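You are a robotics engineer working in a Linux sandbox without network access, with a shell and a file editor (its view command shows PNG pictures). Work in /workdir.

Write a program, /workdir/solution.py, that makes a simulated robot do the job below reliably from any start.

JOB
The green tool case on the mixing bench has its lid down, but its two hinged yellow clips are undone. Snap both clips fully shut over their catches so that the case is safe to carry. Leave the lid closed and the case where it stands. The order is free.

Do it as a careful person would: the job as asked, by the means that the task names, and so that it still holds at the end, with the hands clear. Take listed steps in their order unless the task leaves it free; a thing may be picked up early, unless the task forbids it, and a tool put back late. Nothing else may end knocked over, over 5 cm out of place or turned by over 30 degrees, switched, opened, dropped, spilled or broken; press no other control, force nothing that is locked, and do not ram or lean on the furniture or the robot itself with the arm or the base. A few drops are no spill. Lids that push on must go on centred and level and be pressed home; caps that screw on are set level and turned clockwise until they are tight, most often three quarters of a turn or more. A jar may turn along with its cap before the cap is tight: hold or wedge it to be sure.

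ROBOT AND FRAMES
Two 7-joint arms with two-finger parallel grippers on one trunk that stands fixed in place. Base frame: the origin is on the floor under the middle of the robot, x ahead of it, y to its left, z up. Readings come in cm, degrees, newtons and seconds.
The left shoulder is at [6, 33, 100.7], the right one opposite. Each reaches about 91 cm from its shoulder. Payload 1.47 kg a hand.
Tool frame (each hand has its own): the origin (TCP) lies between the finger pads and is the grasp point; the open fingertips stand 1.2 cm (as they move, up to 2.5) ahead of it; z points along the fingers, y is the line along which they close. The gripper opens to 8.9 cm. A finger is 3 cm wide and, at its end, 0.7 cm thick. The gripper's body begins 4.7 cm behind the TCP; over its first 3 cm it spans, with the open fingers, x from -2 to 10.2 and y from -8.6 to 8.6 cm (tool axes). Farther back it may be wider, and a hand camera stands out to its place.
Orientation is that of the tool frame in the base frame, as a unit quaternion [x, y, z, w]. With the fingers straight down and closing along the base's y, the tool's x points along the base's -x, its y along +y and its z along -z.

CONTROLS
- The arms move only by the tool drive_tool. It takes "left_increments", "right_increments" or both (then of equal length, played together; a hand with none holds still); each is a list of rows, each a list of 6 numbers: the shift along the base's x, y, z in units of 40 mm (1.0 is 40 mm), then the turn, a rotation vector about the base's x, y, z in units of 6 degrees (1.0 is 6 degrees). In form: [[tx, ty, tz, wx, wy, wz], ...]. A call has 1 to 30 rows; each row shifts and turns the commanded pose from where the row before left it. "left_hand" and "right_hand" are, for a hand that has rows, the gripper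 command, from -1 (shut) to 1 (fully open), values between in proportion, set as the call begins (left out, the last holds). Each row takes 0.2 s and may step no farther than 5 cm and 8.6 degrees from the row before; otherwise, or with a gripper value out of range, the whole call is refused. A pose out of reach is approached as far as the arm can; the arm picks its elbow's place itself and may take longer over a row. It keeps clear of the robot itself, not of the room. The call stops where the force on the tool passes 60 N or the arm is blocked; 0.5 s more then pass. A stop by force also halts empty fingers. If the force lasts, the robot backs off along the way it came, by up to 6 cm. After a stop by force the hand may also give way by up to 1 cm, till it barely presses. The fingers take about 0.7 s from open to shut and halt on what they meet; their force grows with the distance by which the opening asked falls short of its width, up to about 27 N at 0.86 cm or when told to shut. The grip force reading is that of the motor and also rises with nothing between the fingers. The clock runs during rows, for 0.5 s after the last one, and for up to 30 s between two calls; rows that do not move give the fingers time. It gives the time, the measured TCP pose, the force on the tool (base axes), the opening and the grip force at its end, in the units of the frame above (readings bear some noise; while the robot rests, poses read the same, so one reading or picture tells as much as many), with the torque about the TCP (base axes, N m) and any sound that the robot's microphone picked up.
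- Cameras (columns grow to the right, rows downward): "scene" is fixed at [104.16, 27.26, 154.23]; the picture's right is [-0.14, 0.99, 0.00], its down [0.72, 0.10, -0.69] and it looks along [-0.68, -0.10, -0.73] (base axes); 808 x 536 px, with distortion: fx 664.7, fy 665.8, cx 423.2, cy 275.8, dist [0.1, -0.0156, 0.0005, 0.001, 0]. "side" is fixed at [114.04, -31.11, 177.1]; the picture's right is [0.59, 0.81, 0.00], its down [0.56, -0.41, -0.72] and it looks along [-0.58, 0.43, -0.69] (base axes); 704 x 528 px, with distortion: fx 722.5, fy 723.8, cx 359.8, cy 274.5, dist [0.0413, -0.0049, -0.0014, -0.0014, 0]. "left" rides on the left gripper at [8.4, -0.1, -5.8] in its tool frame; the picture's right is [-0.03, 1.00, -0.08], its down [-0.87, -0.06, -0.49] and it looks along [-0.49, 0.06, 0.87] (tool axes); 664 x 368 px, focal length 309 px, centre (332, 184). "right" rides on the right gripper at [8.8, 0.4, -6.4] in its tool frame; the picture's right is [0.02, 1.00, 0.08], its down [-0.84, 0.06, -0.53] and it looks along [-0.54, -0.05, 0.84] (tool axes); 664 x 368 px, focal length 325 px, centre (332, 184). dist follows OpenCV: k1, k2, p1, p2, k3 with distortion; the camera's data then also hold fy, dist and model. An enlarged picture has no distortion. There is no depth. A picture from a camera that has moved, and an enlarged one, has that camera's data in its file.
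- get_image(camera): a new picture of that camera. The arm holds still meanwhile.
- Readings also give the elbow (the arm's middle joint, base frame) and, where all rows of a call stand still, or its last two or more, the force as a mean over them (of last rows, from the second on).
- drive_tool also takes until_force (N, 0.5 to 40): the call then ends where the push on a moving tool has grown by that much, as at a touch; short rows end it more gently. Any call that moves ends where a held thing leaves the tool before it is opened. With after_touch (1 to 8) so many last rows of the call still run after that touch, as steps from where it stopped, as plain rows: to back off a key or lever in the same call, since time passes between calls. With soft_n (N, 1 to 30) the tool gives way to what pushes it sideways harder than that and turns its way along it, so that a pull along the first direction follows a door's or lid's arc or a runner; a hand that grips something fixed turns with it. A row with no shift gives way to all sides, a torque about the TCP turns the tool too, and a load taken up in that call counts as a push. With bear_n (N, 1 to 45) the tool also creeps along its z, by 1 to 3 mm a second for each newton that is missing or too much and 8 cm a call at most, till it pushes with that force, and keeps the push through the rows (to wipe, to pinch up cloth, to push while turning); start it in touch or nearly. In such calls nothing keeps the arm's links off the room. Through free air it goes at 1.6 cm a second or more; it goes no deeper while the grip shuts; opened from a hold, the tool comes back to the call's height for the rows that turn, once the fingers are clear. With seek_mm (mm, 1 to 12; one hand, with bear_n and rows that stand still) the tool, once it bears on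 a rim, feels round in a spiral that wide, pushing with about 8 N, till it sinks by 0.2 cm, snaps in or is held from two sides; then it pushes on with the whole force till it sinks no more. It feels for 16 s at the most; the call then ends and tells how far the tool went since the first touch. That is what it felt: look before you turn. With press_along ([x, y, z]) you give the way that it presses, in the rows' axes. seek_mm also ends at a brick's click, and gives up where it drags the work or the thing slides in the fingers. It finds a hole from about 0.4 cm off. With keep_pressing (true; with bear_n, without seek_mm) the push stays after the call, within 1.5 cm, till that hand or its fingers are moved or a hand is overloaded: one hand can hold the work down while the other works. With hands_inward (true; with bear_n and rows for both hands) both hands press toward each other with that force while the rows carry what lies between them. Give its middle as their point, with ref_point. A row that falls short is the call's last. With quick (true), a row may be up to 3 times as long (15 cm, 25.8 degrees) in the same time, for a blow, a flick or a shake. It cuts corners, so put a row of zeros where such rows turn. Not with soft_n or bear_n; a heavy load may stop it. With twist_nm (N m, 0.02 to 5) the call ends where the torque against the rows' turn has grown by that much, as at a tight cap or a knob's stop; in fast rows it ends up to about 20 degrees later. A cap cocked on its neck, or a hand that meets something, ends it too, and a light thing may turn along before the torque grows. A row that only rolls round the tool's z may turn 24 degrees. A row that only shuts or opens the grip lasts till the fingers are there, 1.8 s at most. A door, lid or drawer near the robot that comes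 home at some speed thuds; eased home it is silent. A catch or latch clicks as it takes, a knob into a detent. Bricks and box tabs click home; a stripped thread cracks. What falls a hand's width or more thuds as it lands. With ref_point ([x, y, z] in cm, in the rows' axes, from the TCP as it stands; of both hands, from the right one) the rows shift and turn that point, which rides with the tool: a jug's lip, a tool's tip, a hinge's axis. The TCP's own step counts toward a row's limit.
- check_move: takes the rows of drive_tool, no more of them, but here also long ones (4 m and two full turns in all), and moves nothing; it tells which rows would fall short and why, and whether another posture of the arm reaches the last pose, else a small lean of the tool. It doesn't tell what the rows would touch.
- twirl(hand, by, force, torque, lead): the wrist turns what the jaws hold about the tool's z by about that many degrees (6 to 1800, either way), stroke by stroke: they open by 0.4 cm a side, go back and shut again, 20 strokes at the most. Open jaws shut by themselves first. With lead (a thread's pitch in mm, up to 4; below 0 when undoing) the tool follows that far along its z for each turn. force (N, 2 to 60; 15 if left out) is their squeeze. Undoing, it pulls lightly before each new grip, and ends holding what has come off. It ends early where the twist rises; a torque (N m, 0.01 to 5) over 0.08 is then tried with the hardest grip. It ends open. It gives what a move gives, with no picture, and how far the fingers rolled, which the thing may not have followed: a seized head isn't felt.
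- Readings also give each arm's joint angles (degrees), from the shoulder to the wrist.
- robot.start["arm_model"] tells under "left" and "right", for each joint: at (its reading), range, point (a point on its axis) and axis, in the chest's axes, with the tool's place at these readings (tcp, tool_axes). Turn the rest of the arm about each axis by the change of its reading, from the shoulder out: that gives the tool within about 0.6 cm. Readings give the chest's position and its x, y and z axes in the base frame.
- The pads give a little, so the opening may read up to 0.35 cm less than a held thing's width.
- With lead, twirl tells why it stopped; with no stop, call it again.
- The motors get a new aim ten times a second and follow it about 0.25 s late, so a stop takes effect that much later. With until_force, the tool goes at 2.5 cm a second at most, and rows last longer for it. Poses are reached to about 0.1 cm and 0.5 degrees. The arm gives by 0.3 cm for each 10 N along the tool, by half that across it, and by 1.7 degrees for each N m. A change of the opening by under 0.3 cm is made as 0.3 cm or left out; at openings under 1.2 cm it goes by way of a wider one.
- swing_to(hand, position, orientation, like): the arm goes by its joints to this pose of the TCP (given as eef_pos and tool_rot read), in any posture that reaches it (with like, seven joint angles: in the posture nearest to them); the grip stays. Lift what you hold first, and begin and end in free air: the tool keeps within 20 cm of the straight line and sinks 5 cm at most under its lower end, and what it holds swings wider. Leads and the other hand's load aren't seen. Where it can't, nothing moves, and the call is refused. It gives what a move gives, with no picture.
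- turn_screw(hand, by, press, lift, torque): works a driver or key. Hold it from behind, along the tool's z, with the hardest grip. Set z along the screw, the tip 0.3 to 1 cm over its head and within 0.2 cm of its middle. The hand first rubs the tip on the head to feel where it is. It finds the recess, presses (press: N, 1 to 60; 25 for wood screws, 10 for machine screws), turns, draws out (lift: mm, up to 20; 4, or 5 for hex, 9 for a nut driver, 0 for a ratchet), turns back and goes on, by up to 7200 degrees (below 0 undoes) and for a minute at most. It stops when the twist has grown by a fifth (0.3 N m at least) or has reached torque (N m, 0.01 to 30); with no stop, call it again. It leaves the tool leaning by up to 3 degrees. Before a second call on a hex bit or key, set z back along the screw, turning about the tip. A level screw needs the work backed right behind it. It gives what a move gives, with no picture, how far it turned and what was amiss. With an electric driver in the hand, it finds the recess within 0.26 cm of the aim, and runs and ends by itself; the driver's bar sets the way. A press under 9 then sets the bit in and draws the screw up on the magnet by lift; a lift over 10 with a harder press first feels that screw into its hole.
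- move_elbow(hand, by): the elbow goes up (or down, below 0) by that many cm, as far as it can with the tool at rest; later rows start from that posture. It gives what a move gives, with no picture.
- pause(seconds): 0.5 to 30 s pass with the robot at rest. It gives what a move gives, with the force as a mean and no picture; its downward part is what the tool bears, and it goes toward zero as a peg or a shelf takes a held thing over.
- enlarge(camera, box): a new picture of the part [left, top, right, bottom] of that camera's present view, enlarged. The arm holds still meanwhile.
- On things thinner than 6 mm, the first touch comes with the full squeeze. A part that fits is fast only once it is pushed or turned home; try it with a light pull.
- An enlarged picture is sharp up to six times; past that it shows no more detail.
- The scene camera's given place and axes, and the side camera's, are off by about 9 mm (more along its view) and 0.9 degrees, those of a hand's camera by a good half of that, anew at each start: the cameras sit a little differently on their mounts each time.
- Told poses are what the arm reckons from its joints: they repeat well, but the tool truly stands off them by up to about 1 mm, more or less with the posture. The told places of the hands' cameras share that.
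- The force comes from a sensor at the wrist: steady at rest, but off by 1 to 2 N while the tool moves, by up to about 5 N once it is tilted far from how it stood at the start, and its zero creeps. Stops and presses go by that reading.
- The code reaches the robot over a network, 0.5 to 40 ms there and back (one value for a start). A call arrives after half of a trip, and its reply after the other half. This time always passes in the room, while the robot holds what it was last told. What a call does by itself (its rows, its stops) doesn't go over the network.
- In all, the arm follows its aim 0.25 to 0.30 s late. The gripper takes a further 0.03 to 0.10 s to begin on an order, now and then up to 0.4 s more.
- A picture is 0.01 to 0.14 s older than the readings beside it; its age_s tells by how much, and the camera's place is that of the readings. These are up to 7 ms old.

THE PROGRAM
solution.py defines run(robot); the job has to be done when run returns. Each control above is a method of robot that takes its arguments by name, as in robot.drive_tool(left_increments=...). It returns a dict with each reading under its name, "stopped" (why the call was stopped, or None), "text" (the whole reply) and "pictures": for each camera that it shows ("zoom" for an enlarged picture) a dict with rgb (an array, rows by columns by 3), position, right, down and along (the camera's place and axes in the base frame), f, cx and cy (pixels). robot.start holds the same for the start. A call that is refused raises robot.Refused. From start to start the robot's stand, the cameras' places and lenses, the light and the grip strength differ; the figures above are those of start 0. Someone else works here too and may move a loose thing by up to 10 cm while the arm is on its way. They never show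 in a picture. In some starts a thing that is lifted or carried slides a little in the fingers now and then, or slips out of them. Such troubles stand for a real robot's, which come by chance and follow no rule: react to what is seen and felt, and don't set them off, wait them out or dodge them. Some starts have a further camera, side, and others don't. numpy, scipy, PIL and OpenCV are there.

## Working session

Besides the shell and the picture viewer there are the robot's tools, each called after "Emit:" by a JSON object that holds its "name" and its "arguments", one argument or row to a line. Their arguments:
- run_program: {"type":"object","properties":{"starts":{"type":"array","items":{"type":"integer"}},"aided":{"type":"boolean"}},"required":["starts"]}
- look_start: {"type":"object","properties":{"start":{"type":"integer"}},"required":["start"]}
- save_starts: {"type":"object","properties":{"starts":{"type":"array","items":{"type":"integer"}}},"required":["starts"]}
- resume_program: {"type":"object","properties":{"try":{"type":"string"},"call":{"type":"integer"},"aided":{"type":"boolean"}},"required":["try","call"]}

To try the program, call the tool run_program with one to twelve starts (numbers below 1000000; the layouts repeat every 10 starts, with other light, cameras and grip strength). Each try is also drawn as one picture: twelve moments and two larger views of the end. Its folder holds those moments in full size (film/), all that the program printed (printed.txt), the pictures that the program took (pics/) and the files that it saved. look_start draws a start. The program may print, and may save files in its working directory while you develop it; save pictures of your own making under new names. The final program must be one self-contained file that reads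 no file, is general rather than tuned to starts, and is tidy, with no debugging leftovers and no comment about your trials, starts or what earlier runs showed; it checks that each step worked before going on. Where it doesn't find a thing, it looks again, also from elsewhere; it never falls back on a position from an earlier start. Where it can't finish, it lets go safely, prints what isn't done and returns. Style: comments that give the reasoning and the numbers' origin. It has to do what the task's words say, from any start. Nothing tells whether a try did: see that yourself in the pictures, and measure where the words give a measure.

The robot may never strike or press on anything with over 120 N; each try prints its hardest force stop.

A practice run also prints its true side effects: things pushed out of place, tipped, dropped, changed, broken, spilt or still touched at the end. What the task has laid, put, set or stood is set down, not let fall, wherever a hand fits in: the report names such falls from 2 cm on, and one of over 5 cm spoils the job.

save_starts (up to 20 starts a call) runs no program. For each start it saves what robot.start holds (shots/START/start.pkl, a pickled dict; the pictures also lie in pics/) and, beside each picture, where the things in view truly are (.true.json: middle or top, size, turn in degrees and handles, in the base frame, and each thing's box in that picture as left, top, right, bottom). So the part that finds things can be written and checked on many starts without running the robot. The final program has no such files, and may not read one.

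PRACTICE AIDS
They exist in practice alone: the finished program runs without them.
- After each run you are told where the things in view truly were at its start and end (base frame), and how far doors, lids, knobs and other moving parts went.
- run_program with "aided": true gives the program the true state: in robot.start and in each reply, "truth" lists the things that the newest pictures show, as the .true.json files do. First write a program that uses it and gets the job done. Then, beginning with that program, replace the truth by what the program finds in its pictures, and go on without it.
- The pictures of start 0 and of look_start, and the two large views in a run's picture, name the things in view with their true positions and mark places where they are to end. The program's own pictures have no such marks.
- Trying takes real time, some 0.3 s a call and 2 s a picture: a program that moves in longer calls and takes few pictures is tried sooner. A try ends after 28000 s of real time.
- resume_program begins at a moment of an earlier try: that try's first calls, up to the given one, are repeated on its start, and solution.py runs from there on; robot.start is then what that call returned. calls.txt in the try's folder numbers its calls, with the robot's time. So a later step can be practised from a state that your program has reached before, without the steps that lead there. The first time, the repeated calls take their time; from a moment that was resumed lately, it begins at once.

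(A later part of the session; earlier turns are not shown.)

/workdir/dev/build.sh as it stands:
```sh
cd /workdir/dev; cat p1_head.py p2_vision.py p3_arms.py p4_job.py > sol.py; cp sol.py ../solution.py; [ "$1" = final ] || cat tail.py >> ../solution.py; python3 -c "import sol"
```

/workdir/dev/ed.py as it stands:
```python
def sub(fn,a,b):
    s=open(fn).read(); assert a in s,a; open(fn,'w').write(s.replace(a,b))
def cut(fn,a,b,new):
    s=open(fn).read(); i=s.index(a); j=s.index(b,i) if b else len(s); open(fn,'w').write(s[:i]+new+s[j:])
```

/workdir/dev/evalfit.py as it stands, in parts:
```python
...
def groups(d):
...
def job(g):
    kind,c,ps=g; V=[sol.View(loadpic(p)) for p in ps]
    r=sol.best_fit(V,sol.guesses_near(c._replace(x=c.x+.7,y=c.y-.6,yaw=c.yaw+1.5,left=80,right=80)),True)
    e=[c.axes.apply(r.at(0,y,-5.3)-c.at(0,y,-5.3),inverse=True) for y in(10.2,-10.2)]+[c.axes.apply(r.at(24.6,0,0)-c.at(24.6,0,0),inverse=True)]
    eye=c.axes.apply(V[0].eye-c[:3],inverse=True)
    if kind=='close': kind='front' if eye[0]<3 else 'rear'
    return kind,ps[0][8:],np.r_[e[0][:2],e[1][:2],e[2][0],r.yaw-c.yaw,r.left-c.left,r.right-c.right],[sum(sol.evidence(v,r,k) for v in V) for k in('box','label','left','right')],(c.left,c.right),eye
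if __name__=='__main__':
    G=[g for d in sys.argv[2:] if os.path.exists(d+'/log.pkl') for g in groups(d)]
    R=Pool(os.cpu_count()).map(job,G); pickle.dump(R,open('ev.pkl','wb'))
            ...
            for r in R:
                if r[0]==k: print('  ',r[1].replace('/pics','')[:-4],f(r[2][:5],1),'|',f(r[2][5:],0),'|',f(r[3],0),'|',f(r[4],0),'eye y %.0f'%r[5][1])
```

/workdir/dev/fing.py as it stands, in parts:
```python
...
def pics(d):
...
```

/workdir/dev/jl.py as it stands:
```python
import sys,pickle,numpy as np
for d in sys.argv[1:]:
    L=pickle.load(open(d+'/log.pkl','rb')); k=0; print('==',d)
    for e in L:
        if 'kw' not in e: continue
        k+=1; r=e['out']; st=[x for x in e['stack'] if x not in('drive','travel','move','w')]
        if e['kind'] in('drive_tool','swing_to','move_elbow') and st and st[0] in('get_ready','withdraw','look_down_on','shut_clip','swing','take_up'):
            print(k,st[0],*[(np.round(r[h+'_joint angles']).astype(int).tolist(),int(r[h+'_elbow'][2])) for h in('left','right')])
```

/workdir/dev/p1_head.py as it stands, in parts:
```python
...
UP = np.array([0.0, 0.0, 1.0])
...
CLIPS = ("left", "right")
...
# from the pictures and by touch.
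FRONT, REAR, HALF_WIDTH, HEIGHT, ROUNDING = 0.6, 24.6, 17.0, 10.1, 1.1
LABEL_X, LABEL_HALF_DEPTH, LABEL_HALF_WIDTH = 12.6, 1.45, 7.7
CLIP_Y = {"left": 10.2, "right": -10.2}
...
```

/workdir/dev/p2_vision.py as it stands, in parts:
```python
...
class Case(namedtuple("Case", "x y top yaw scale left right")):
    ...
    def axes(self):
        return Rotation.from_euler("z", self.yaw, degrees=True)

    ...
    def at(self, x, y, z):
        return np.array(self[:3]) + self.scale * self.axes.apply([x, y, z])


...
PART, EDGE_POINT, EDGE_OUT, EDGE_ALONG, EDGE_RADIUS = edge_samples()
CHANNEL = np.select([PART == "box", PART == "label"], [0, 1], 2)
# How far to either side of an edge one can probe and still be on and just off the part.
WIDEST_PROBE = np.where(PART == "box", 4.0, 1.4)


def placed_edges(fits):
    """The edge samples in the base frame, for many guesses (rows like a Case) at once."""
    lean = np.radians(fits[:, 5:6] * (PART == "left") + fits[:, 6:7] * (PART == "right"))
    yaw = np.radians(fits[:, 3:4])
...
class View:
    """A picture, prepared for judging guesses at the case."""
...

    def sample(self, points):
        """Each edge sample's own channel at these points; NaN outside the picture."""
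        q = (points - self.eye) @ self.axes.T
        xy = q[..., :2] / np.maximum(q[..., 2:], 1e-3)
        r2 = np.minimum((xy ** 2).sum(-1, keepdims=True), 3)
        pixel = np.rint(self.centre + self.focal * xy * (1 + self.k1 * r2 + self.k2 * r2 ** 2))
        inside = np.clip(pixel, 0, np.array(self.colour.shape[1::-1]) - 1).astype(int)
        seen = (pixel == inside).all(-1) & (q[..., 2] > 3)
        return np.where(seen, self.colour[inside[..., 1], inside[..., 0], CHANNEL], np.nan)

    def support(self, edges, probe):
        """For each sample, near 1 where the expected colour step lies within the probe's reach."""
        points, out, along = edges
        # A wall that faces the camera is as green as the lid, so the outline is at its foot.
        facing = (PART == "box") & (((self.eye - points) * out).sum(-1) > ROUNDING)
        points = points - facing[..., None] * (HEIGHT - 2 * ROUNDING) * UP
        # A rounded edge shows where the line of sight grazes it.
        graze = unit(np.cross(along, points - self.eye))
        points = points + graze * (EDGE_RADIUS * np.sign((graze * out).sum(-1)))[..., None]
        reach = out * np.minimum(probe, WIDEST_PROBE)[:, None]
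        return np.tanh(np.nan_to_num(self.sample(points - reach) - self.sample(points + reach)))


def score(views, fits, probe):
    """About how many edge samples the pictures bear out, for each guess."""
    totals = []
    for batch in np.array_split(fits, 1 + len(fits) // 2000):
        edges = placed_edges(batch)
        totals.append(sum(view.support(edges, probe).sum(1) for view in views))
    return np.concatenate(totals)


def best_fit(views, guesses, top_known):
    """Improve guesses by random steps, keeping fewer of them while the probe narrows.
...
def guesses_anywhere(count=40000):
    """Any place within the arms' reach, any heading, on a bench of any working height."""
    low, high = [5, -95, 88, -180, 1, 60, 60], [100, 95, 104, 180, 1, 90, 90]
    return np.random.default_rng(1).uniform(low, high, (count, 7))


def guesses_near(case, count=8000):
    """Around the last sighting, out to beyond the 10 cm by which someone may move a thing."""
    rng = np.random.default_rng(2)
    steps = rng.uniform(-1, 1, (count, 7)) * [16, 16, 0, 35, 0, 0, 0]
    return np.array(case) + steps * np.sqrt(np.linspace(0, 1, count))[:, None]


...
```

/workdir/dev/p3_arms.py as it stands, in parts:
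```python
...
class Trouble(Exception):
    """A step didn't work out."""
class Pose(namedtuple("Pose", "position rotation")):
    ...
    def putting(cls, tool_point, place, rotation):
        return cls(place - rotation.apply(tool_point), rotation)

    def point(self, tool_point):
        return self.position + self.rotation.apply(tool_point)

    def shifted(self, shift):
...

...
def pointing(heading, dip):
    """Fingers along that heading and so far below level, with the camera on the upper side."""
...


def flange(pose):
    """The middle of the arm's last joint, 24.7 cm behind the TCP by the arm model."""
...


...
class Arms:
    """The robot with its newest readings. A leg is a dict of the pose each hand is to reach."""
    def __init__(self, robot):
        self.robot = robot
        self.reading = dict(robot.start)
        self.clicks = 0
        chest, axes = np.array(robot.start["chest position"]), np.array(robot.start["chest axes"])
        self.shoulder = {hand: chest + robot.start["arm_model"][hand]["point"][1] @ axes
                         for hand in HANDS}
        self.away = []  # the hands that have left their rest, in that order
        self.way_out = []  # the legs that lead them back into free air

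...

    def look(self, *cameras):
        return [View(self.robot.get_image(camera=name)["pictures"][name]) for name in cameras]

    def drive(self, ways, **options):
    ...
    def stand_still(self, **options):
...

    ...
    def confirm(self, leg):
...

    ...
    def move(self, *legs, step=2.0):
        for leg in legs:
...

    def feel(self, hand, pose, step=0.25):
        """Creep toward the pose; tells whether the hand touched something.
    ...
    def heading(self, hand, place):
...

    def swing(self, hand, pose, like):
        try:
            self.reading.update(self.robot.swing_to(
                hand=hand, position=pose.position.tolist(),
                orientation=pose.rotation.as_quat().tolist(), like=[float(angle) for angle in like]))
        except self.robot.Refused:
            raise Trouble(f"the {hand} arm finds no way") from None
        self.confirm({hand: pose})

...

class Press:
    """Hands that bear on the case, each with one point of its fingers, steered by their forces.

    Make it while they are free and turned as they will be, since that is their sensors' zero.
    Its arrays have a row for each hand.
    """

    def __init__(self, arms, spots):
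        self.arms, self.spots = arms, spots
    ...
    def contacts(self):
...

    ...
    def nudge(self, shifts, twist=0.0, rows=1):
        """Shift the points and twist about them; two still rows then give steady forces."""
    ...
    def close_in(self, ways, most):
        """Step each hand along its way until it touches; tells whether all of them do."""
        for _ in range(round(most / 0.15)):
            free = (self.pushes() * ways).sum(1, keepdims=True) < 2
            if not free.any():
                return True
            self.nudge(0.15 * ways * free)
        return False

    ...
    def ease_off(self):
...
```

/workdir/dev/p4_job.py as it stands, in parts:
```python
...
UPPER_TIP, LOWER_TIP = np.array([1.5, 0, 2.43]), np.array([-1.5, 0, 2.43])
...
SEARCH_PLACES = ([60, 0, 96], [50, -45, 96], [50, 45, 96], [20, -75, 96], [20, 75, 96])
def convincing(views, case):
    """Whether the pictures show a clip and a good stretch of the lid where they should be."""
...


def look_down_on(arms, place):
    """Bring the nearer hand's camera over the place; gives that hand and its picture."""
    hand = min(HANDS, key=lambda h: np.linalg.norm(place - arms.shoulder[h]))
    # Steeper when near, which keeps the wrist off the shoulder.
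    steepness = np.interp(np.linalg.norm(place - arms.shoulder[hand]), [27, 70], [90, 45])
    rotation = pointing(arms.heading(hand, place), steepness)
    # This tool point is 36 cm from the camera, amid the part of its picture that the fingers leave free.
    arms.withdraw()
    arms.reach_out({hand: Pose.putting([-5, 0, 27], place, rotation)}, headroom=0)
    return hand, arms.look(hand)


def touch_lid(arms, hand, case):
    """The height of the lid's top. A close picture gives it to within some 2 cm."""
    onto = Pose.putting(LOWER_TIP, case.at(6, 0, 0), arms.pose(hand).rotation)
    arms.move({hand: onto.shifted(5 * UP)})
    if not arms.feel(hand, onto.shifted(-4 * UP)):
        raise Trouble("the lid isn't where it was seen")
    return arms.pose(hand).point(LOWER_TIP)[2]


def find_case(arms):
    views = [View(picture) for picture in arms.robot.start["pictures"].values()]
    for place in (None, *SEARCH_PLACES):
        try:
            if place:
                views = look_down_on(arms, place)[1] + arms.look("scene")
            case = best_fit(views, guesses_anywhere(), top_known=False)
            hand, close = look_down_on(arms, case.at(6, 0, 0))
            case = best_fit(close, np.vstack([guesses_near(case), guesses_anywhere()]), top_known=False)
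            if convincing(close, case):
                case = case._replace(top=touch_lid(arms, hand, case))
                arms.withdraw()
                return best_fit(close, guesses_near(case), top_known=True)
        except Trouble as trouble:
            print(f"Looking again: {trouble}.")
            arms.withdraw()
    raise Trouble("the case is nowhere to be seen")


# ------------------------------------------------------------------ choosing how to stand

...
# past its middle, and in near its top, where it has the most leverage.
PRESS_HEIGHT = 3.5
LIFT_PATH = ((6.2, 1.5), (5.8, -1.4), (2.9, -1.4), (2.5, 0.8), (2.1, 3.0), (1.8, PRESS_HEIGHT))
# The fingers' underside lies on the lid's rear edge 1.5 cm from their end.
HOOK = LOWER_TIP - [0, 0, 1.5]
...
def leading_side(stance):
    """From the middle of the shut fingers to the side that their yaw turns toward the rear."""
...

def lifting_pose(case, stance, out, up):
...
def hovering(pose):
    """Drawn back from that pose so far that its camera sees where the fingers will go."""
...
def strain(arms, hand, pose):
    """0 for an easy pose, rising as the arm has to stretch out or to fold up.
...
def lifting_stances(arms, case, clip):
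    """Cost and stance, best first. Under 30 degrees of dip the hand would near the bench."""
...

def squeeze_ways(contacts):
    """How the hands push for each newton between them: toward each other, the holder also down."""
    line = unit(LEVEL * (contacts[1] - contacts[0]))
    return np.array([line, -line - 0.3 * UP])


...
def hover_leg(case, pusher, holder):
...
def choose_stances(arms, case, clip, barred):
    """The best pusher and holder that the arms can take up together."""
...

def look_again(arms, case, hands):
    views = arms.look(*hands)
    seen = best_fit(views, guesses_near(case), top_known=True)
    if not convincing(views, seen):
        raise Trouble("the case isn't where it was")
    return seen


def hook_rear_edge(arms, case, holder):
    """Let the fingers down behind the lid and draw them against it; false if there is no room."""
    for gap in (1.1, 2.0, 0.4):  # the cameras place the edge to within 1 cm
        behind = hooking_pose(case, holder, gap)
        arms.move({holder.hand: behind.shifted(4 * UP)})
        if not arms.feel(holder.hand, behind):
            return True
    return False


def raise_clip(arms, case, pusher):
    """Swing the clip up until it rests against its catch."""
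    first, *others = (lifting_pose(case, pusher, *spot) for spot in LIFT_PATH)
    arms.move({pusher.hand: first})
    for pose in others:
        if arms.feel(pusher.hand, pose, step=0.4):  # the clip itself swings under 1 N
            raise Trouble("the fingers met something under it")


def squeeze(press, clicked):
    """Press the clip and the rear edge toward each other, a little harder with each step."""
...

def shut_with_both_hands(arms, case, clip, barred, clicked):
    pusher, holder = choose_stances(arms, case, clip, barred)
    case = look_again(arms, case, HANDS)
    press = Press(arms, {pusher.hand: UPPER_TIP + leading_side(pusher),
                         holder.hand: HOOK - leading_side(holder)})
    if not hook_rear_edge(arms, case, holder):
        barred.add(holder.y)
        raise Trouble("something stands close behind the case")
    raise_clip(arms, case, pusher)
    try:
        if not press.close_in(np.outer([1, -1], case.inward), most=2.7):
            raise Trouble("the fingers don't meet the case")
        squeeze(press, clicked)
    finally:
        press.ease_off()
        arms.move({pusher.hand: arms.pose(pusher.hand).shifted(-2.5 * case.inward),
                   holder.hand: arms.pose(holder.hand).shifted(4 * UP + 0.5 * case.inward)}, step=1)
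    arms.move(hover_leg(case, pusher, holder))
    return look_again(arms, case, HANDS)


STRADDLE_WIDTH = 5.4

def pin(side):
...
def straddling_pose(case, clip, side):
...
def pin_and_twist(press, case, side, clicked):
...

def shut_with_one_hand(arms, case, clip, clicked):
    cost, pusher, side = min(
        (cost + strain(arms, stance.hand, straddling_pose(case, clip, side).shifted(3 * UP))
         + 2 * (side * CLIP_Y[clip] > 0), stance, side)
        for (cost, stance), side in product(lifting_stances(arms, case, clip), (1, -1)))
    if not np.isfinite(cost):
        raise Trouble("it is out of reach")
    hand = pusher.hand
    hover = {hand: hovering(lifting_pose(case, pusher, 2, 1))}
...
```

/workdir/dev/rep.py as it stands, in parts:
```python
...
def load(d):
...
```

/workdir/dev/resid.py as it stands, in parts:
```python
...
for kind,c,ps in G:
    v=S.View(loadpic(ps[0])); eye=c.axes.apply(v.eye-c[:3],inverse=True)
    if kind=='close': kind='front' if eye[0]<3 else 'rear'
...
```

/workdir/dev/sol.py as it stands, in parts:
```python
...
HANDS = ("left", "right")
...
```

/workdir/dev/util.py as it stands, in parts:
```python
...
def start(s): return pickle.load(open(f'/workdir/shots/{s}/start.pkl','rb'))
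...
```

View /workdir/dev/ov.png

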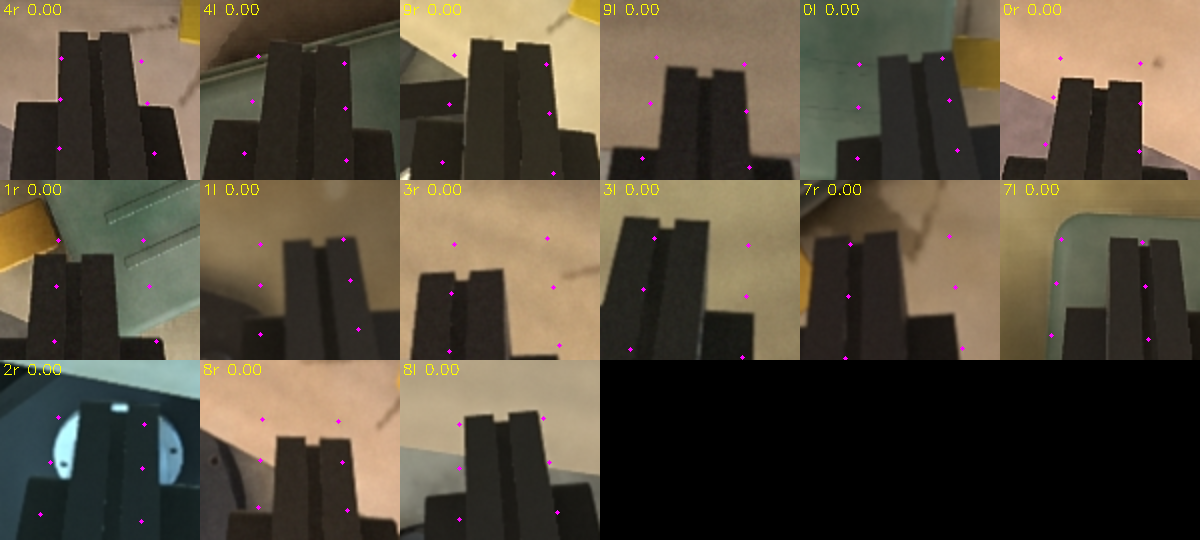

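```bash
cd /workdir/dev; python3 - <<'E'
from ed import *
cut('p2_vision.py','    def sample(self, points):','    def support(','''    def sample(self, points, channel):
        """The colour at these points; NaN outside the picture."""
        q = (points - self.eye) @ self.axes.T
        xy = q[..., :2] / np.maximum(q[..., 2:], 1e-3)
        r2 = np.minimum((xy ** 2).sum(-1, keepdims=True), 3)
        pixel = np.rint(self.centre + self.focal * xy * (1 + self.k1 * r2 + self.k2 * r2 ** 2))
        inside = np.clip(pixel, 0, np.array(self.colour.shape[1::-1]) - 1).astype(int)
        seen = (pixel == inside).all(-1) & (q[..., 2] > 3)
        return np.where(seen, self.colour[inside[..., 1], inside[..., 0], channel], np.nan)

    def step(self, points, reach, channel):
        """Near 1 where the colour drops within that reach to either side of a point."""
        drop = self.sample(points - reach, channel) - self.sample(points + reach, channel)
        return np.tanh(np.nan_to_num(drop))

    def mount_error(self, hand_pose):
        """How clearly the dark fingers show, and how far right and down they put the camera.

        A hand's camera sits up to 1 cm off its told place, a third of a clip's width.
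        """
        errors = np.array(list(product(np.arange(-1.5, 1.5, 0.05), repeat=2)))
        points = hand_pose.point(FINGER_POINT) - (errors @ self.axes[:2])[:, None]
        out = hand_pose.rotation.apply(FINGER_OUT)
        clarity = np.mean([-self.step(points, probe * out, BRIGHTER) for probe in (0.06, 0.15)], (0, 2))
        return clarity.max(), tuple(errors[clarity.argmax()])

''')
cut('p2_vision.py','        reach = out * np.minimum','\n\ndef score','''        return self.step(points, out * np.minimum(probe, WIDEST_PROBE)[:, None], CHANNEL)
''')
sub('p2_vision.py','''CHANNEL = np.select([PART == "box", PART == "label"], [0, 1], 2)''','''GREENER, BRIGHTER, YELLOWER = range(3)
CHANNEL = np.select([PART == "box", PART == "label"], [GREENER, BRIGHTER], YELLOWER)''')
sub('p2_vision.py','''4.0, 1.4)
''','''4.0, 1.4)
# The outline of the shut fingers' upper side in the tool's frame, and the way out across it.
FINGER_POINT = np.array([[1.5, s * y, z] for s in (1, -1) for y, z in (
    (0.25, 2.43), (0.5, 2.43), (1.0, 1.35), (0.63, 2.2), (0.63, 1.7), (1.3, 0.9))])
FINGER_OUT = np.array([way for s in (1, -1) for way in [[0, 0, 1]] * 3 + [[0, s, 0]] * 3])
''')
sub('p3_arms.py','''    def look(self, *cameras):
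        return [View(self.robot.get_image(camera=name)["pictures"][name]) for name in cameras]
''','''    def look(self, camera):
        view = View(self.robot.get_image(camera=camera)["pictures"][camera])
        if camera in HANDS:
            self.mount_error[camera] = max(self.mount_error[camera], view.mount_error(self.pose(camera)))
            view.eye += self.mount_error[camera][1] @ view.axes[:2]
        return view
''')
sub('p3_arms.py','''        self.away = []''','''        # The clearest finding so far; grain alone gives a clarity under 0.3.
        self.mount_error = dict.fromkeys(HANDS, (0.3, (0, 0)))
        self.away = []''')
sub('evalfit.py','''    r=sol.best_fit(V''','''    import fing
    for v,p in zip(V,ps):
        for q,h,pose,w in fing.pics(p.split('/pics')[0]):
            if q==p:
                cl,e=v.mount_error(pose); v.info='%.2f %.2f %.2f'%(cl,*e)
                if cl>.3: v.eye+=e@v.axes[:2]
    r=sol.best_fit(V''')
sub('evalfit.py','(c.left,c.right),eye','(c.left,c.right),getattr(V[0],"info","")')
sub('evalfit.py',"'eye y %.0f'%r[5][1]","r[5]")
sub('evalfit.py',"for g in groups(d)]","for g in groups(d) if not any('scene' in p for p in g[2])]")
E
sh build.sh; python3 evalfit.py scout ../runs/01[0-5]_start*; python3 - <<'E'
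import pickle,collections
D=collections.defaultdict(list)
for r in pickle.load(open('ev.pkl','rb')):
    if r[0]!='pair': D[r[1].split('/')[0][9:]+r[1].split('_')[-1][0]].append(r[5])
for k,v in D.items(): print(k,len(v),min(v),'|',max(v),len({x[5:] for x in v}))
E
sed -i 's/    v=S.View(loadpic(ps\[0\])); eye/    v=S.View(loadpic(ps[0])); import fing; v.eye+=[v.mount_error(pose)[1] for q,h,pose,w in fing.pics(ps[0].split("\/pics")[0]) if q==ps[0]][0]@v.axes[:2]; eye/' resid.py; python3 resid.py ../runs/01[0-5]_start*
```

```text
scout 12 mean 0.26 0.14 0.40 -0.07 0.58 0.40 8.96 5.19 | sd 0.25 0.33 0.23 0.42 0.47 0.46 7.10 7.55 | max 0.63 0.81 0.75 1.25 1.61 0.93 20.00 16.84 | min ev 17 10 7 7
   010_start4/008_right 0.2 0.1 0.5 0.1 0.4 | 1 5 -6 | 33 12 12 12 | 80 80 0.66 0.10 0.45
   010_start4/011_right 0.2 0.0 0.5 0.0 0.4 | 1 1 5 | 31 12 12 12 | 80 80 0.65 0.10 0.50
   010_start4/014_right 0.2 0.2 0.5 0.1 0.5 | 1 9 0 | 33 12 12 12 | 80 80 0.65 0.10 0.45
   010_start9/008_right -0.4 0.1 -0.2 0.2 -0.4 | 0 7 5 | 22 12 10 11 | 80 80 0.73 -0.15 0.30
   012_start0/008_left 0.3 -0.7 0.5 -1.2 1.0 | 0 20 16 | 28 12 12 12 | 80 80 0.61 -0.30 -0.40
   012_start1/007_right 0.1 0.8 0.3 0.3 0.8 | 0 4 1 | 26 12 12 12 | 80 80 0.68 0.45 -0.25
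   012_start3/007_right 0.3 0.3 0.2 0.1 0.4 | -0 7 4 | 23 12 12 12 | 80 80 0.72 0.55 -0.50
   012_start4/007_right 0.2 0.1 0.5 0.1 0.4 | 1 10 2 | 31 12 12 12 | 80 80 0.68 0.15 0.50
   012_start7/007_right 0.6 0.1 0.5 0.2 0.4 | -0 20 -6 | 24 12 11 12 | 80 80 0.63 0.55 -0.35
   015_start2/010_right 0.6 0.2 0.7 0.0 1.0 | 0 7 17 | 17 10 7 7 | 80 80 0.58 -0.30 -0.25
   015_start4/011_right 0.2 0.0 0.5 0.0 0.3 | 1 -2 9 | 27 12 12 12 | 80 80 0.65 0.10 0.50
   015_start8/010_right 0.5 0.4 0.3 -0.6 1.6 | -0 20 16 | 23 12 12 12 | 80 80 0.71 -0.20 -0.35
pair 29 mean 0.31 -0.06 0.44 -0.02 0.32 0.37 26.06 0.91 | sd 0.24 0.35 0.29 0.31 0.21 0.75 37.78 19.73 | max 0.96 1.02 1.10 0.68 0.76 2.51 100.00 60.11 | min ev 16 0 0 4
front 35 mean 0.26 -0.04 0.55 -0.23 0.63 0.77 16.95 5.96 | sd 0.27 0.43 0.32 0.61 1.02 1.05 31.09 9.15 | max 0.88 1.17 1.13 1.96 3.00 2.74 100.00 20.00 | min ev 7 0 0 4
4r 14 0.60 0.10 0.45 | 0.70 0.10 0.45 3
4l 9 0.52 -0.10 -0.30 | 0.67 -0.20 0.25 5
9r 6 0.55 -0.20 -0.25 | 0.73 -0.15 0.30 4
9l 5 0.65 -0.05 -0.60 | 0.67 -0.05 -0.55 5
0l 5 0.57 -0.30 0.10 | 0.61 -0.30 -0.40 4
0r 4 0.61 0.00 -0.35 | 0.70 -0.10 -0.35 4
1r 5 0.59 0.45 -0.75 | 0.68 0.45 -0.25 4
1l 4 0.60 -0.25 -0.40 | 0.64 -0.30 0.05 3
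3r 5 0.57 0.50 -0.90 | 0.72 0.55 -0.50 3
3l 4 0.65 0.50 0.30 | 0.66 0.50 0.35 3
7r 5 0.63 0.55 -0.35 | 0.87 0.60 0.15 4
7l 4 0.59 -0.75 -0.05 | 0.63 -0.75 0.00 2
2r 3 0.58 -0.30 -0.25 | 0.67 -0.30 0.25 3
8r 2 0.66 -0.25 -0.35 | 0.71 -0.20 -0.35 2
8l 1 0.72 0.00 0.15 | 0.72 0.00 0.15 1
front box[-1, 0, 0]foot 35 -0.32 sd 0.19
front box[0, -1, 0] 16 0.29 sd 0.37
front box[0, 1, 0] 17 0.27 sd 0.21
front clip0[0, -1, 0] 18 0.05 sd 0.38
front clip0[0, 0, -1] 14 -0.31 sd 0.60
front clip0[0, 0, 1] 14 0.63 sd 0.46
front clip0[0, 1, 0] 16 -0.03 sd 0.43
front clip1[0, -1, 0] 25 0.16 sd 0.49
front clip1[0, 0, -1] 29 0.58 sd 0.24
front clip1[0, 0, 1] 28 -0.39 sd 0.19
front clip1[0, 1, 0] 29 -0.13 sd 0.44
front label[-1, 0, 0] 11 -0.48 sd 0.36
rear box[0, -1, 0] 9 0.20 sd 0.33
rear box[0, 1, 0] 13 0.30 sd 0.20
rear box[1, 0, 0] 15 0.26 sd 0.17
rear box[1, 0, 0]foot 14 0.37 sd 0.26
rear label[-1, 0, 0] 9 -0.10 sd 0.25
rear label[0, -1, 0] 7 0.34 sd 0.17
rear label[1, 0, 0] 14 0.19 sd 0.24
scout box[-1, 0, 0]foot 8 -0.42 sd 0.09
scout box[0, -1, 0] 12 0.10 sd 0.49
scout box[0, 1, 0] 12 0.31 sd 0.34
scout box[1, 0, 0] 11 0.62 sd 0.42
scout clip1[0, -1, 0] 12 -0.07 sd 0.30
scout clip1[0, 0, -1] 12 0.30 sd 0.48
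scout clip1[0, 0, 1] 12 -0.40 sd 0.24
scout clip1[0, 1, 0] 12 -0.05 sd 0.31
scout label[-1, 0, 0] 12 -0.38 sd 0.29
scout label[0, -1, 0] 12 -0.07 sd 0.36
scout label[0, 1, 0] 11 0.15 sd 0.31
scout label[1, 0, 0] 12 0.38 sd 0.33
```

```bash
cd /workdir/dev; sed -i 's/(1.0, 1.35), (0.63, 2.2), (0.63, 1.7), (1.3, 0.9))/(1.0, 0.7), (0.63, 2.2), (0.63, 1.2), (1.25, 0.3))/' p2_vision.py; sh build.sh;  python3 evalfit.py x ../runs/01[0-5]_start*; cat > me.py <<'E'
import pickle,collections
D=collections.defaultdict(list)
for r in pickle.load(open('ev.pkl','rb')):
    if r[0]!='pair': D[r[1].split('/')[0][9:]+r[1].split('_')[-1][0]].append(r[5])
for k,v in D.items(): print(k,min(v),'|',max(v),end=' ;; ')
E
python3 me.py; python3 resid.py ../runs/01[0-5]_start* | tr '\n' ';'; echo; python3 rep.py squeeze ../runs/012_start[137] | grep -B1 click
```

```text
scout 12 mean 0.16 0.17 0.32 -0.04 0.50 0.43 4.68 6.69 | sd 0.21 0.23 0.22 0.29 0.43 0.40 7.06 5.72 | max 0.53 0.79 0.59 0.67 1.52 0.93 20.00 14.60 | min ev 17 10 7 8
pair 29 mean 0.27 -0.06 0.34 0.09 0.13 0.22 23.34 -0.25 | sd 0.25 0.27 0.23 0.25 0.17 0.66 35.24 16.17 | max 0.90 0.65 0.83 0.58 0.45 1.83 99.88 41.79 | min ev 17 0 0 5
front 35 mean 0.19 0.04 0.47 -0.18 0.59 0.77 14.72 5.67 | sd 0.28 0.38 0.33 0.59 0.99 1.07 31.72 8.70 | max 0.85 1.10 1.19 2.03 3.23 2.74 100.00 20.00 | min ev 7 0 0 5
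4r 0.85 0.10 0.45 | 0.96 0.10 0.45 ;; 4l 0.74 -0.10 0.25 | 0.98 -0.15 0.25 ;; 9r 0.66 -0.15 0.20 | 0.74 -0.15 0.25 ;; 9l 0.95 -0.05 -0.15 | 0.98 -0.10 -0.15 ;; 0l 0.82 -0.20 0.10 | 0.90 -0.25 0.15 ;; 0r 0.81 0.00 -0.40 | 0.86 -0.10 -0.35 ;; 1r 0.87 0.45 -0.20 | 0.93 0.45 -0.30 ;; 1l 0.87 -0.30 0.05 | 0.91 -0.25 0.00 ;; 3r 0.74 0.55 -0.45 | 0.92 0.55 -0.45 ;; 3l 0.94 0.45 0.35 | 0.95 0.45 0.35 ;; 7r 0.79 0.60 0.10 | 0.90 0.55 0.10 ;; 7l 0.69 -0.75 0.05 | 0.73 -0.75 0.05 ;; 2r 0.68 -0.30 0.25 | 0.99 -0.35 0.25 ;; 8r 0.89 -0.25 -0.35 | 0.92 -0.20 -0.35 ;; 8l 0.98 0.00 0.15 | 0.98 0.00 0.15 ;; front box[-1, 0, 0]foot 35 -0.25 sd 0.17;front box[0, -1, 0] 16 0.19 sd 0.32;front box[0, 1, 0] 17 0.26 sd 0.21;front clip0[0, -1, 0] 17 0.05 sd 0.27;front clip0[0, 0, -1] 15 -0.13 sd 0.50;front clip0[0, 0, 1] 14 0.45 sd 0.30;front clip0[0, 1, 0] 16 0.06 sd 0.20;front clip1[0, -1, 0] 25 0.09 sd 0.47;front clip1[0, 0, -1] 29 0.50 sd 0.24;front clip1[0, 0, 1] 28 -0.32 sd 0.18;front clip1[0, 1, 0] 29 -0.10 sd 0.43;front label[-1, 0, 0] 11 -0.30 sd 0.18;rear box[0, -1, 0] 10 0.15 sd 0.31;rear box[0, 1, 0] 16 0.26 sd 0.23;rear box[1, 0, 0] 15 0.18 sd 0.07;rear box[1, 0, 0]foot 14 0.02 sd 0.26;rear label[-1, 0, 0] 10 0.12 sd 0.12;rear label[0, -1, 0] 7 0.22 sd 0.09;rear label[1, 0, 0] 14 -0.05 sd 0.19;scout box[-1, 0, 0]foot 8 -0.43 sd 0.13;scout box[0, -1, 0] 12 0.04 sd 0.39;scout box[0, 1, 0] 12 0.37 sd 0.25;scout box[1, 0, 0] 11 0.56 sd 0.43;scout clip1[0, -1, 0] 12 -0.11 sd 0.18;scout clip1[0, 0, -1] 12 0.22 sd 0.54;scout clip1[0, 0, 1] 12 -0.32 sd 0.17;scout clip1[0, 1, 0] 12 0.00 sd 0.20;scout label[-1, 0, 0] 12 -0.29 sd 0.26;scout label[0, -1, 0] 12 -0.13 sd 0.26;scout label[0, 1, 0] 12 0.19 sd 0.19;scout label[1, 0, 0] 12 0.30 sd 0.31;
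44 shut_cli L F -8 1 1 @ -0.7 10.2 -1.9 R F 12 -3 6 @ 27.1 6.7 1.4 | 0.8 80.0  
45 shut_cli L F -9 1 1 @ -0.7 10.2 -1.9 R F 13 -1 6 @ 27.0 6.7 1.4 | -0.0 80.0 click 
--
79 shut_cli L F -6 0 1 @ -1.0 -10.4 -1.9 R F 9 -1 3 @ 27.1 -9.9 0.7 | 0.0 1.8  
80 shut_cli L F -6 0 1 @ -1.0 -10.4 -1.9 R F 10 -1 4 @ 27.1 -9.9 0.8 | 0.0 0.4 click 
--
41 shut_cli L F -18 3 0 @ -0.9 10.5 -1.7 R F 23 -3 4 @ 27.2 7.7 1.3 | 4.2 80.0  
42 shut_cli L F -17 2 0 @ -0.7 10.5 -1.7 R F 23 -3 4 @ 27.1 7.8 1.3 | 0.1 80.0 click 
--
85 shut_cli L F -16 5 0 @ -1.5 -10.6 -1.8 R F 20 -5 4 @ 26.6 -13.0 1.4 | 0.0 4.2  
86 shut_cli L F -15 3 1 @ -1.3 -10.6 -1.7 R F 21 -5 5 @ 26.5 -13.0 1.4 | 0.0 0.4 click 
--
43 shut_cli L F 33 5 10 @ 27.8 14.8 1.3 R F -34 -6 3 @ -0.4 10.8 -1.8 | 4.1 80.0  
44 shut_cli L F 34 4 11 @ 27.8 14.9 1.3 R F -32 -6 2 @ -0.1 10.7 -1.8 | -0.0 80.0 click 
--
91 shut_cli L F 27 10 9 @ 27.4 1.4 1.4 R F -26 -12 2 @ -0.8 -9.9 -1.8 | 0.0 4.1  
92 shut_cli L F 27 12 10 @ 27.3 1.4 1.5 R F -25 -13 1 @ -0.6 -9.8 -1.8 | 0.0 -0.0 click 
```

```bash
cd /workdir/dev; python3 - <<'E'
from ed import *
sub('p1_head.py','0.6, 24.6, 17.0, 10.1, 1.1','0.6, 24.6, 17.2, 10.1, 1.1')
sub('p1_head.py','= 12.6, 1.45, 7.7','= 12.5, 1.45, 7.75')
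sub('p3_arms.py','''grain alone gives a clarity under 0.3.
        self.mount_error = dict.fromkeys(HANDS, (0.3, (0, 0)))''','''one counts once half of the outline shows.
        self.mount_error = dict.fromkeys(HANDS, (0.5, (0, 0)))''')
cut('p3_arms.py','    def swing(self','class Press','''    def swing(self, hand, pose, elbow=90, wrist=45):
        """Go by the joints into the plain posture: elbow up and roll joints centred."""
        turn = self.robot.start["arm_model"][hand]["axis"][0][2] * self.heading(hand, flange(pose))
        try:
            self.reading.update(self.robot.swing_to(
                hand=hand, position=pose.position.tolist(), orientation=pose.rotation.as_quat().tolist(),
                like=[float(turn), 15, 0, elbow, 0, wrist, 0]))
        except self.robot.Refused:
            raise Trouble(f"the {hand} arm finds no way") from None
        self.confirm({hand: pose})

    def rest(self, hand, heading=0):
        """Forearm sloping down, hand level: over the bench, yet under what may hang above the robot."""
        return Pose(self.shoulder[hand] + pointing(heading, -14).apply([0, 0, 66]), pointing(heading, 10))

    def fold(self, hand):
        self.swing(hand, self.rest(hand), elbow=125, wrist=-30)

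    def get_ready(self):
        """Shut the fingers, and lower each forearm where it stands before turning it ahead."""
        self.stand_still(left_hand=-1, right_hand=-1)
        for hand in HANDS:
            place, rotation = self.pose(hand)
            model = self.robot.start["arm_model"][hand]
            # Half of the roll comes first, so that the last joint turns away from its limit.
            unroll = Rotation.from_rotvec(np.multiply(model["axis"][6], -model["at"][6] / 2), degrees=True)
            with suppress(Trouble):  # the swing finishes what the rows leave
                self.move({hand: Pose(place, unroll * rotation)},
                          {hand: self.rest(hand, self.heading(hand, place))})
            self.fold(hand)

    def reach_out(self, leg, headroom):
        """From rest to above the leg's poses."""
        above = {hand: pose.shifted(headroom * UP) for hand, pose in leg.items()}
        for hand, pose in above.items():
            self.away.append(hand)
            self.swing(hand, pose)
        self.way_out = [above]

    def withdraw(self):
        while self.way_out:
            with suppress(Trouble):  # each leg leads further out, so the next is still worth going
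                self.move(self.way_out.pop())
        while self.away:
            self.fold(self.away.pop())


''')
sub('p3_arms.py','keepdims=True) < 2','keepdims=True) < 1.3')
cut('p4_job.py','def look_down_on','# ------------------------------------------------------------------ choosing','''def look_down_on(arms, place):
    """Bring the nearer hand's camera over the place; gives that hand and its picture."""
    hand = min(HANDS, key=lambda h: np.linalg.norm(place - arms.shoulder[h]))
    # Steeper when near, which keeps the wrist off the shoulder.
    steepness = np.interp(np.linalg.norm(place - arms.shoulder[hand]), [27, 70], [90, 45])
    rotation = pointing(arms.heading(hand, place), steepness)
    arms.withdraw()
    # This tool point is 36 cm from the camera, amid the part of its picture that the fingers leave free.
    arms.reach_out({hand: Pose.putting([-5, 0, 27], place, rotation)}, headroom=0)
    return hand, arms.look(hand)


def touch_lid(arms, hand, case):
    """The height of the lid's top. A close picture gives it to within some 2 cm."""
    onto = Pose.putting(LOWER_TIP, case.at(6, 0, 0), arms.pose(hand).rotation)
    arms.move({hand: onto.shifted(5 * UP)})
    if not arms.feel(hand, onto.shifted(-4 * UP)):
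        raise Trouble("the lid isn't where it was seen")
    return arms.pose(hand).point(LOWER_TIP)[2]


def find_case(arms):
    views = [arms.look(camera) for camera in arms.robot.start["pictures"]]
    for place in (None, *SEARCH_PLACES):
        try:
            if place:
                views = [look_down_on(arms, place)[1], arms.look("scene")]
            case = best_fit(views, guesses_anywhere(), top_known=False)
            hand, close = look_down_on(arms, case.at(6, 0, 0))
            case = best_fit([close], np.vstack([guesses_near(case), guesses_anywhere()]), top_known=False)
            if convincing([close], case):
                case = case._replace(top=touch_lid(arms, hand, case))
                arms.withdraw()
                return best_fit([close], guesses_near(case), top_known=True)
        except Trouble as trouble:
            print(f"Looking again: {trouble}.")
            arms.withdraw()
    raise Trouble("the case is nowhere to be seen")


'''.replace('''def find_case(arms):
    views = [arms.look(camera) for camera in arms.robot.start["pictures"]]
''','''def find_case(arms, views):
'''))
sub('p4_job.py','''PRESS_HEIGHT = 3.5
LIFT_PATH = ((6.2, 1.5), (5.8, -1.4), (2.9, -1.4), (2.5, 0.8), (2.1, 3.0), (1.8, PRESS_HEIGHT))''','''RAISE_HEIGHT, PRESS_HEIGHT = 2.3, 3.5
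LIFT_PATH = ((6.4, 1.5), (6.0, -1.4), (2.9, -1.4), (2.1, RAISE_HEIGHT))''')
cut('p4_job.py','def look_again','def hook_rear_edge','')
cut('p4_job.py','def raise_clip','def squeeze','''def raise_clip(arms, case, pusher):
    """Swing the clip up to a little short of its catch."""
    for out, up in LIFT_PATH:
        if arms.feel(pusher.hand, lifting_pose(case, pusher, out, up), step=0.4):
            raise Trouble("the fingers met something on the way")  # the clip itself swings under 1 N


''')
cut('p4_job.py','def shut_with_both_hands','STRADDLE_WIDTH =','')
cut('p4_job.py','def shut_with_one_hand',None,'''class Job:
    """What is known of the case and what is done."""

    def __init__(self, arms):
        self.arms = arms
        self.case = None
        self.barred = set()  # places on the rear edge with no room behind them
        self.done = set()

    def look_again(self, hands):
        views = [self.arms.look(hand) for hand in hands]
        self.case = best_fit(views, guesses_near(self.case), top_known=True)
        if not convincing(views, self.case):
            self.case = None
            raise Trouble("the case isn't where it was")
        return self.case

    def shut_with_both_hands(self, clip, clicked):
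        arms = self.arms
        pusher, holder = choose_stances(arms, self.case, clip, self.barred)
        case = self.look_again(HANDS)
        press = Press(arms, {pusher.hand: UPPER_TIP + leading_side(pusher),
                             holder.hand: HOOK - leading_side(holder)})
        if not hook_rear_edge(arms, case, holder):
            self.barred.add(holder.y)
            raise Trouble("something stands close behind the case")
        raise_clip(arms, case, pusher)
        try:
            if not press.close_in(np.outer([1, -1], case.inward), most=2.7):
                raise Trouble("the fingers don't meet the case")
            press.nudge(np.outer([1, 0], (PRESS_HEIGHT - RAISE_HEIGHT) * UP - 0.4 * case.inward), rows=4)
            squeeze(press, clicked)
        finally:
            press.ease_off()
            arms.move({pusher.hand: arms.pose(pusher.hand).shifted(-2.5 * case.inward),
                       holder.hand: arms.pose(holder.hand).shifted(4 * UP + 0.5 * case.inward)}, step=1)
        arms.move(hover_leg(case, pusher, holder))
        self.look_again(HANDS)

    def shut_with_one_hand(self, clip, clicked):
        arms, case = self.arms, self.case
        cost, pusher, side = min(
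            (cost + strain(arms, stance.hand, straddling_pose(case, clip, side).shifted(3 * UP))
             + 2 * (side * CLIP_Y[clip] > 0), stance, side)
            for (cost, stance), side in product(lifting_stances(arms, case, clip), (1, -1)))
        if not np.isfinite(cost):
            raise Trouble("it is out of reach")
        hand = pusher.hand
        hover = {hand: hovering(lifting_pose(case, pusher, 2, 1))}
        arms.reach_out(hover, headroom=6)
        arms.move(hover)
        arms.way_out.append(hover)
        case = self.look_again([hand])
        press = Press(arms, {hand: UPPER_TIP + leading_side(pusher)})
        raise_clip(arms, case, pusher)
        press.close_in(case.inward, most=2.1)
        shift = (press.contacts()[0] - case.at(-0.45, 0, 0)) @ case.inward * case.inward
        felt = case._replace(x=case.x + shift[0], y=case.y + shift[1])
        arms.move(hover)
        astride = straddling_pose(felt, clip, side)
        arms.move({hand: astride.shifted(6 * UP)})
        arms.stand_still(**{f"{hand}_hand": 2 * STRADDLE_WIDTH / 8.9 - 1})
        press = Press(arms, {hand: pin(side)})
        try:
            if not arms.feel(hand, astride.shifted(-0.7 * UP)) or press.contacts()[0, 2] > case.top + 0.35:
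                raise Trouble("the finger doesn't come down on the lid")
            pin_and_twist(press, case, side, clicked)
        finally:
            press.ease_off()
            arms.move({hand: arms.pose(hand).shifted(6 * UP - case.inward)}, step=1)
            arms.stand_still(**{f"{hand}_hand": -1})
        arms.move(hover)
        self.look_again([hand])

    def shut(self, clip):
        clicks = self.arms.clicks
        both, one = self.shut_with_both_hands, self.shut_with_one_hand
        for method in [one] if ONE else (both, both, one, both, one):
            if not self.case:
                self.case = find_case(self.arms, [self.arms.look("scene")])
            try:
                method(clip, lambda: self.arms.clicks > clicks)
                if getattr(self.case, clip) > 20:
                    raise Trouble("it doesn't stand upright")
                self.done.add(clip)
                return
            except Trouble as trouble:
                print(f"The {clip} clip: {trouble}.")
            finally:
                self.arms.withdraw()


def run(robot):
    arms = Arms(robot)
    job = Job(arms)
    arms.get_ready()
    job.case = find_case(arms, [View(picture) for picture in robot.start["pictures"].values()])
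    for clip in CLIPS:
        job.shut(clip)
ONE=True
''')
E
sh build.sh; sed -i "s/'get_ready','withdraw','look_down_on','shut_clip','swing','take_up'/'get_ready','swing'/" jl.py
```

```text
(no output)
```

Emit:
{"name": "run_program", "arguments": {
  "starts": [2,4,8],
  "aided": true
}}

```text
start 2: the program ran to its end; ended at 157 s after 71 calls; force stops 0; side effects: none; picture: runs/017_start2/film.png
truly, at the start (base frame, cm): tiler's case left latch middle [32.5, -43.2, 90.2], turned to 80.0 degrees (shut 0.0, open 80.0); tiler's case right latch middle [18.4, -58.0, 90.2], turned to 80.0 degrees (shut 0.0, open 80.0); tiler's case lid middle [35.7, -60.3, 94.6], turned to -0.0 degrees (shut 0.0, open 105.0); tiler's case middle [35.9, -60.5, 88.5], turned -134.0 degrees; mixing scale tare button middle [48.1, -36.0, 87.0], slid to -0.0 (shut 0.0, open 0.2); mixing scale middle [57.6, -32.2, 86.0], turned -100.0 degrees; primer pot middle [58.9, -70.1, 90.1], turned -50.0 degrees; paint pot middle [46.6, -78.3, 90.6], turned -46.0 degrees
truly, at the end (base frame, cm): tiler's case left latch middle [33.8, -44.0, 91.7], turned to 0.0 degrees (shut 0.0, open 80.0); tiler's case right latch middle [19.0, -58.0, 91.5], turned to 31.4 degrees (shut 0.0, open 80.0); mixing scale middle [57.6, -32.2, 86.0], turned -100.0 degrees; paddle mixer head middle [104.0, -33.5, 123.2], turned to 60.0 degrees (shut 0.0, open 60.0); plaster pot middle [74.6, -54.6, 89.6], turned -64.0 degrees; mixing scale tare button middle [48.1, -36.0, 87.0], slid to -0.0 (shut 0.0, open 0.2); paddle mixer plug middle [100.3, -54.7, 105.1], turned -142.0 degrees; paddle mixer cord middle [99.9, -47.5, 90.6]
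truly, parts that move: tiler's case left latch turns from 0 (shut) to 80 (open) degrees: 80 at the start, 0 to 80 on the way, 0 at the end; tiler's case right latch turns from 0 (shut) to 80 (open) degrees: 80 at the start, 31.4 to 80 on the way, 31.4 at the end; tiler's case lid turns from 0 (shut) to 105 (open) degrees: -0 at the start, -0 to -0 on the way, -0 at the end; mixing scale tare button slides from 0 (shut) to 2 (open) mm: -0 at the start, -0 to -0 on the way, -0 at the end; paddle mixer head turns from 0 (shut) to 60 (open) degrees: 60 at the start, 60 to 60 on the way, 60 at the end
The left clip: a hand met something on its way.
The right clip: the fingers met something on the way.

start 4: the program ran to its end; ended at 192 s after 95 calls; force stops 0; side effects: none; picture: runs/017_start4/film.png
truly, at the start (base frame, cm): tiler's case left latch middle [51.3, 4.8, 91.7], turned to 80.0 degrees (shut 0.0, open 80.0); tiler's case right latch middle [58.1, -14.5, 91.7], turned to 80.0 degrees (shut 0.0, open 80.0); mixing scale tare button middle [45.8, 32.6, 88.5], slid to -0.0 (shut 0.0, open 0.2); mixing scale middle [53.5, 39.4, 87.5], turned -81.0 degrees; tiler's case lid middle [68.0, -0.2, 96.1], turned to -0.0 degrees (shut 0.0, open 105.0); tiler's case middle [68.2, -0.1, 90.0], turned -71.0 degrees
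truly, at the end (base frame, cm): tiler's case left latch middle [53.6, 5.1, 93.2], turned to 7.0 degrees (shut 0.0, open 80.0); tiler's case right latch middle [60.4, -14.1, 93.2], turned to 6.7 degrees (shut 0.0, open 80.0); mixing scale middle [53.5, 39.4, 87.5], turned -81.0 degrees; primer pot middle [86.3, 17.7, 91.6], turned -51.0 degrees; plaster pot middle [93.5, 33.8, 91.1], turned 38.0 degrees; mixing scale tare button middle [45.8, 32.6, 88.5], slid to -0.0 (shut 0.0, open 0.2); tiler's case lid middle [68.9, -0.3, 96.1], turned to -0.0 degrees (shut 0.0, open 105.0); orange sponge middle [97.5, -19.9, 88.6]; tiler's case middle [69.1, -0.2, 90.0], turned -70.0 degrees; kettle lid middle [94.6, -63.9, 98.1], turned to -0.0 degrees (shut 0.0, open 82.0); paint pot middle [96.9, -8.7, 92.1], turned 45.0 degrees
truly, parts that move: tiler's case left latch turns from 0 (shut) to 80 (open) degrees: 80 at the start, 5.9 to 80 on the way, 7 at the end; tiler's case right latch turns from 0 (shut) to 80 (open) degrees: 80 at the start, 6.1 to 80 on the way, 6.7 at the end; mixing scale tare button slides from 0 (shut) to 2 (open) mm: -0 at the start, -0 to -0 on the way, -0 at the end; tiler's case lid turns from 0 (shut) to 105 (open) degrees: -0 at the start, -0 to -0 on the way, -0 at the end; kettle lid turns from 0 (shut) to 82 (open) degrees: -0 at the start, -0 to -0 on the way, -0 at the end
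The left clip: an arm gave out.
The right clip: an arm gave out.

start 8: the program ran to its end; ended at 191 s after 92 calls; force stops 0; side effects: none; picture: runs/017_start8/film.png
truly, at the start (base frame, cm): tiler's case left latch middle [48.8, 1.1, 91.1], turned to 80.0 degrees (shut 0.0, open 80.0); tiler's case right latch middle [53.8, -18.7, 91.1], turned to 80.0 degrees (shut 0.0, open 80.0); mixing scale tare button middle [47.7, 32.6, 87.9], slid to -0.0 (shut 0.0, open 0.2); tiler's case lid middle [65.1, -5.4, 95.4], turned to -0.0 degrees (shut 0.0, open 105.0); mixing scale middle [57.5, 35.7, 86.8], turned -105.0 degrees; tiler's case middle [65.3, -5.3, 89.3], turned -76.0 degrees
truly, at the end (base frame, cm): tiler's case left latch middle [50.4, 1.5, 92.5], turned to 6.7 degrees (shut 0.0, open 80.0); tiler's case right latch middle [55.4, -18.3, 92.5], turned to 6.7 degrees (shut 0.0, open 80.0); mixing scale middle [57.5, 35.7, 86.8], turned -105.0 degrees; tiler's case lid middle [65.1, -5.4, 95.4], turned to -0.0 degrees (shut 0.0, open 105.0); mixing scale tare button middle [47.7, 32.6, 87.9], slid to -0.0 (shut 0.0, open 0.2); orange sponge middle [92.4, -25.9, 88.0]; tiler's case middle [65.3, -5.3, 89.3], turned -76.0 degrees; paint pot middle [92.8, -9.6, 91.5], turned -41.0 degrees; primer pot middle [91.6, 6.9, 91.0], turned 15.0 degrees; kettle lid middle [86.3, -69.6, 97.4], turned to -0.0 degrees (shut 0.0, open 82.0)
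truly, parts that move: tiler's case left latch turns from 0 (shut) to 80 (open) degrees: 80 at the start, 5.8 to 80 on the way, 6.7 at the end; tiler's case right latch turns from 0 (shut) to 80 (open) degrees: 80 at the start, 6.2 to 80 on the way, 6.7 at the end; mixing scale tare button slides from 0 (shut) to 2 (open) mm: -0 at the start, -0 to -0 on the way, -0 at the end; tiler's case lid turns from 0 (shut) to 105 (open) degrees: -0 at the start, -0 to -0 on the way, -0 at the end; kettle lid turns from 0 (shut) to 82 (open) degrees: -0 at the start, -0 to -0 on the way, -0 at the end
The left clip: an arm gave out.
The right clip: an arm gave out.
```

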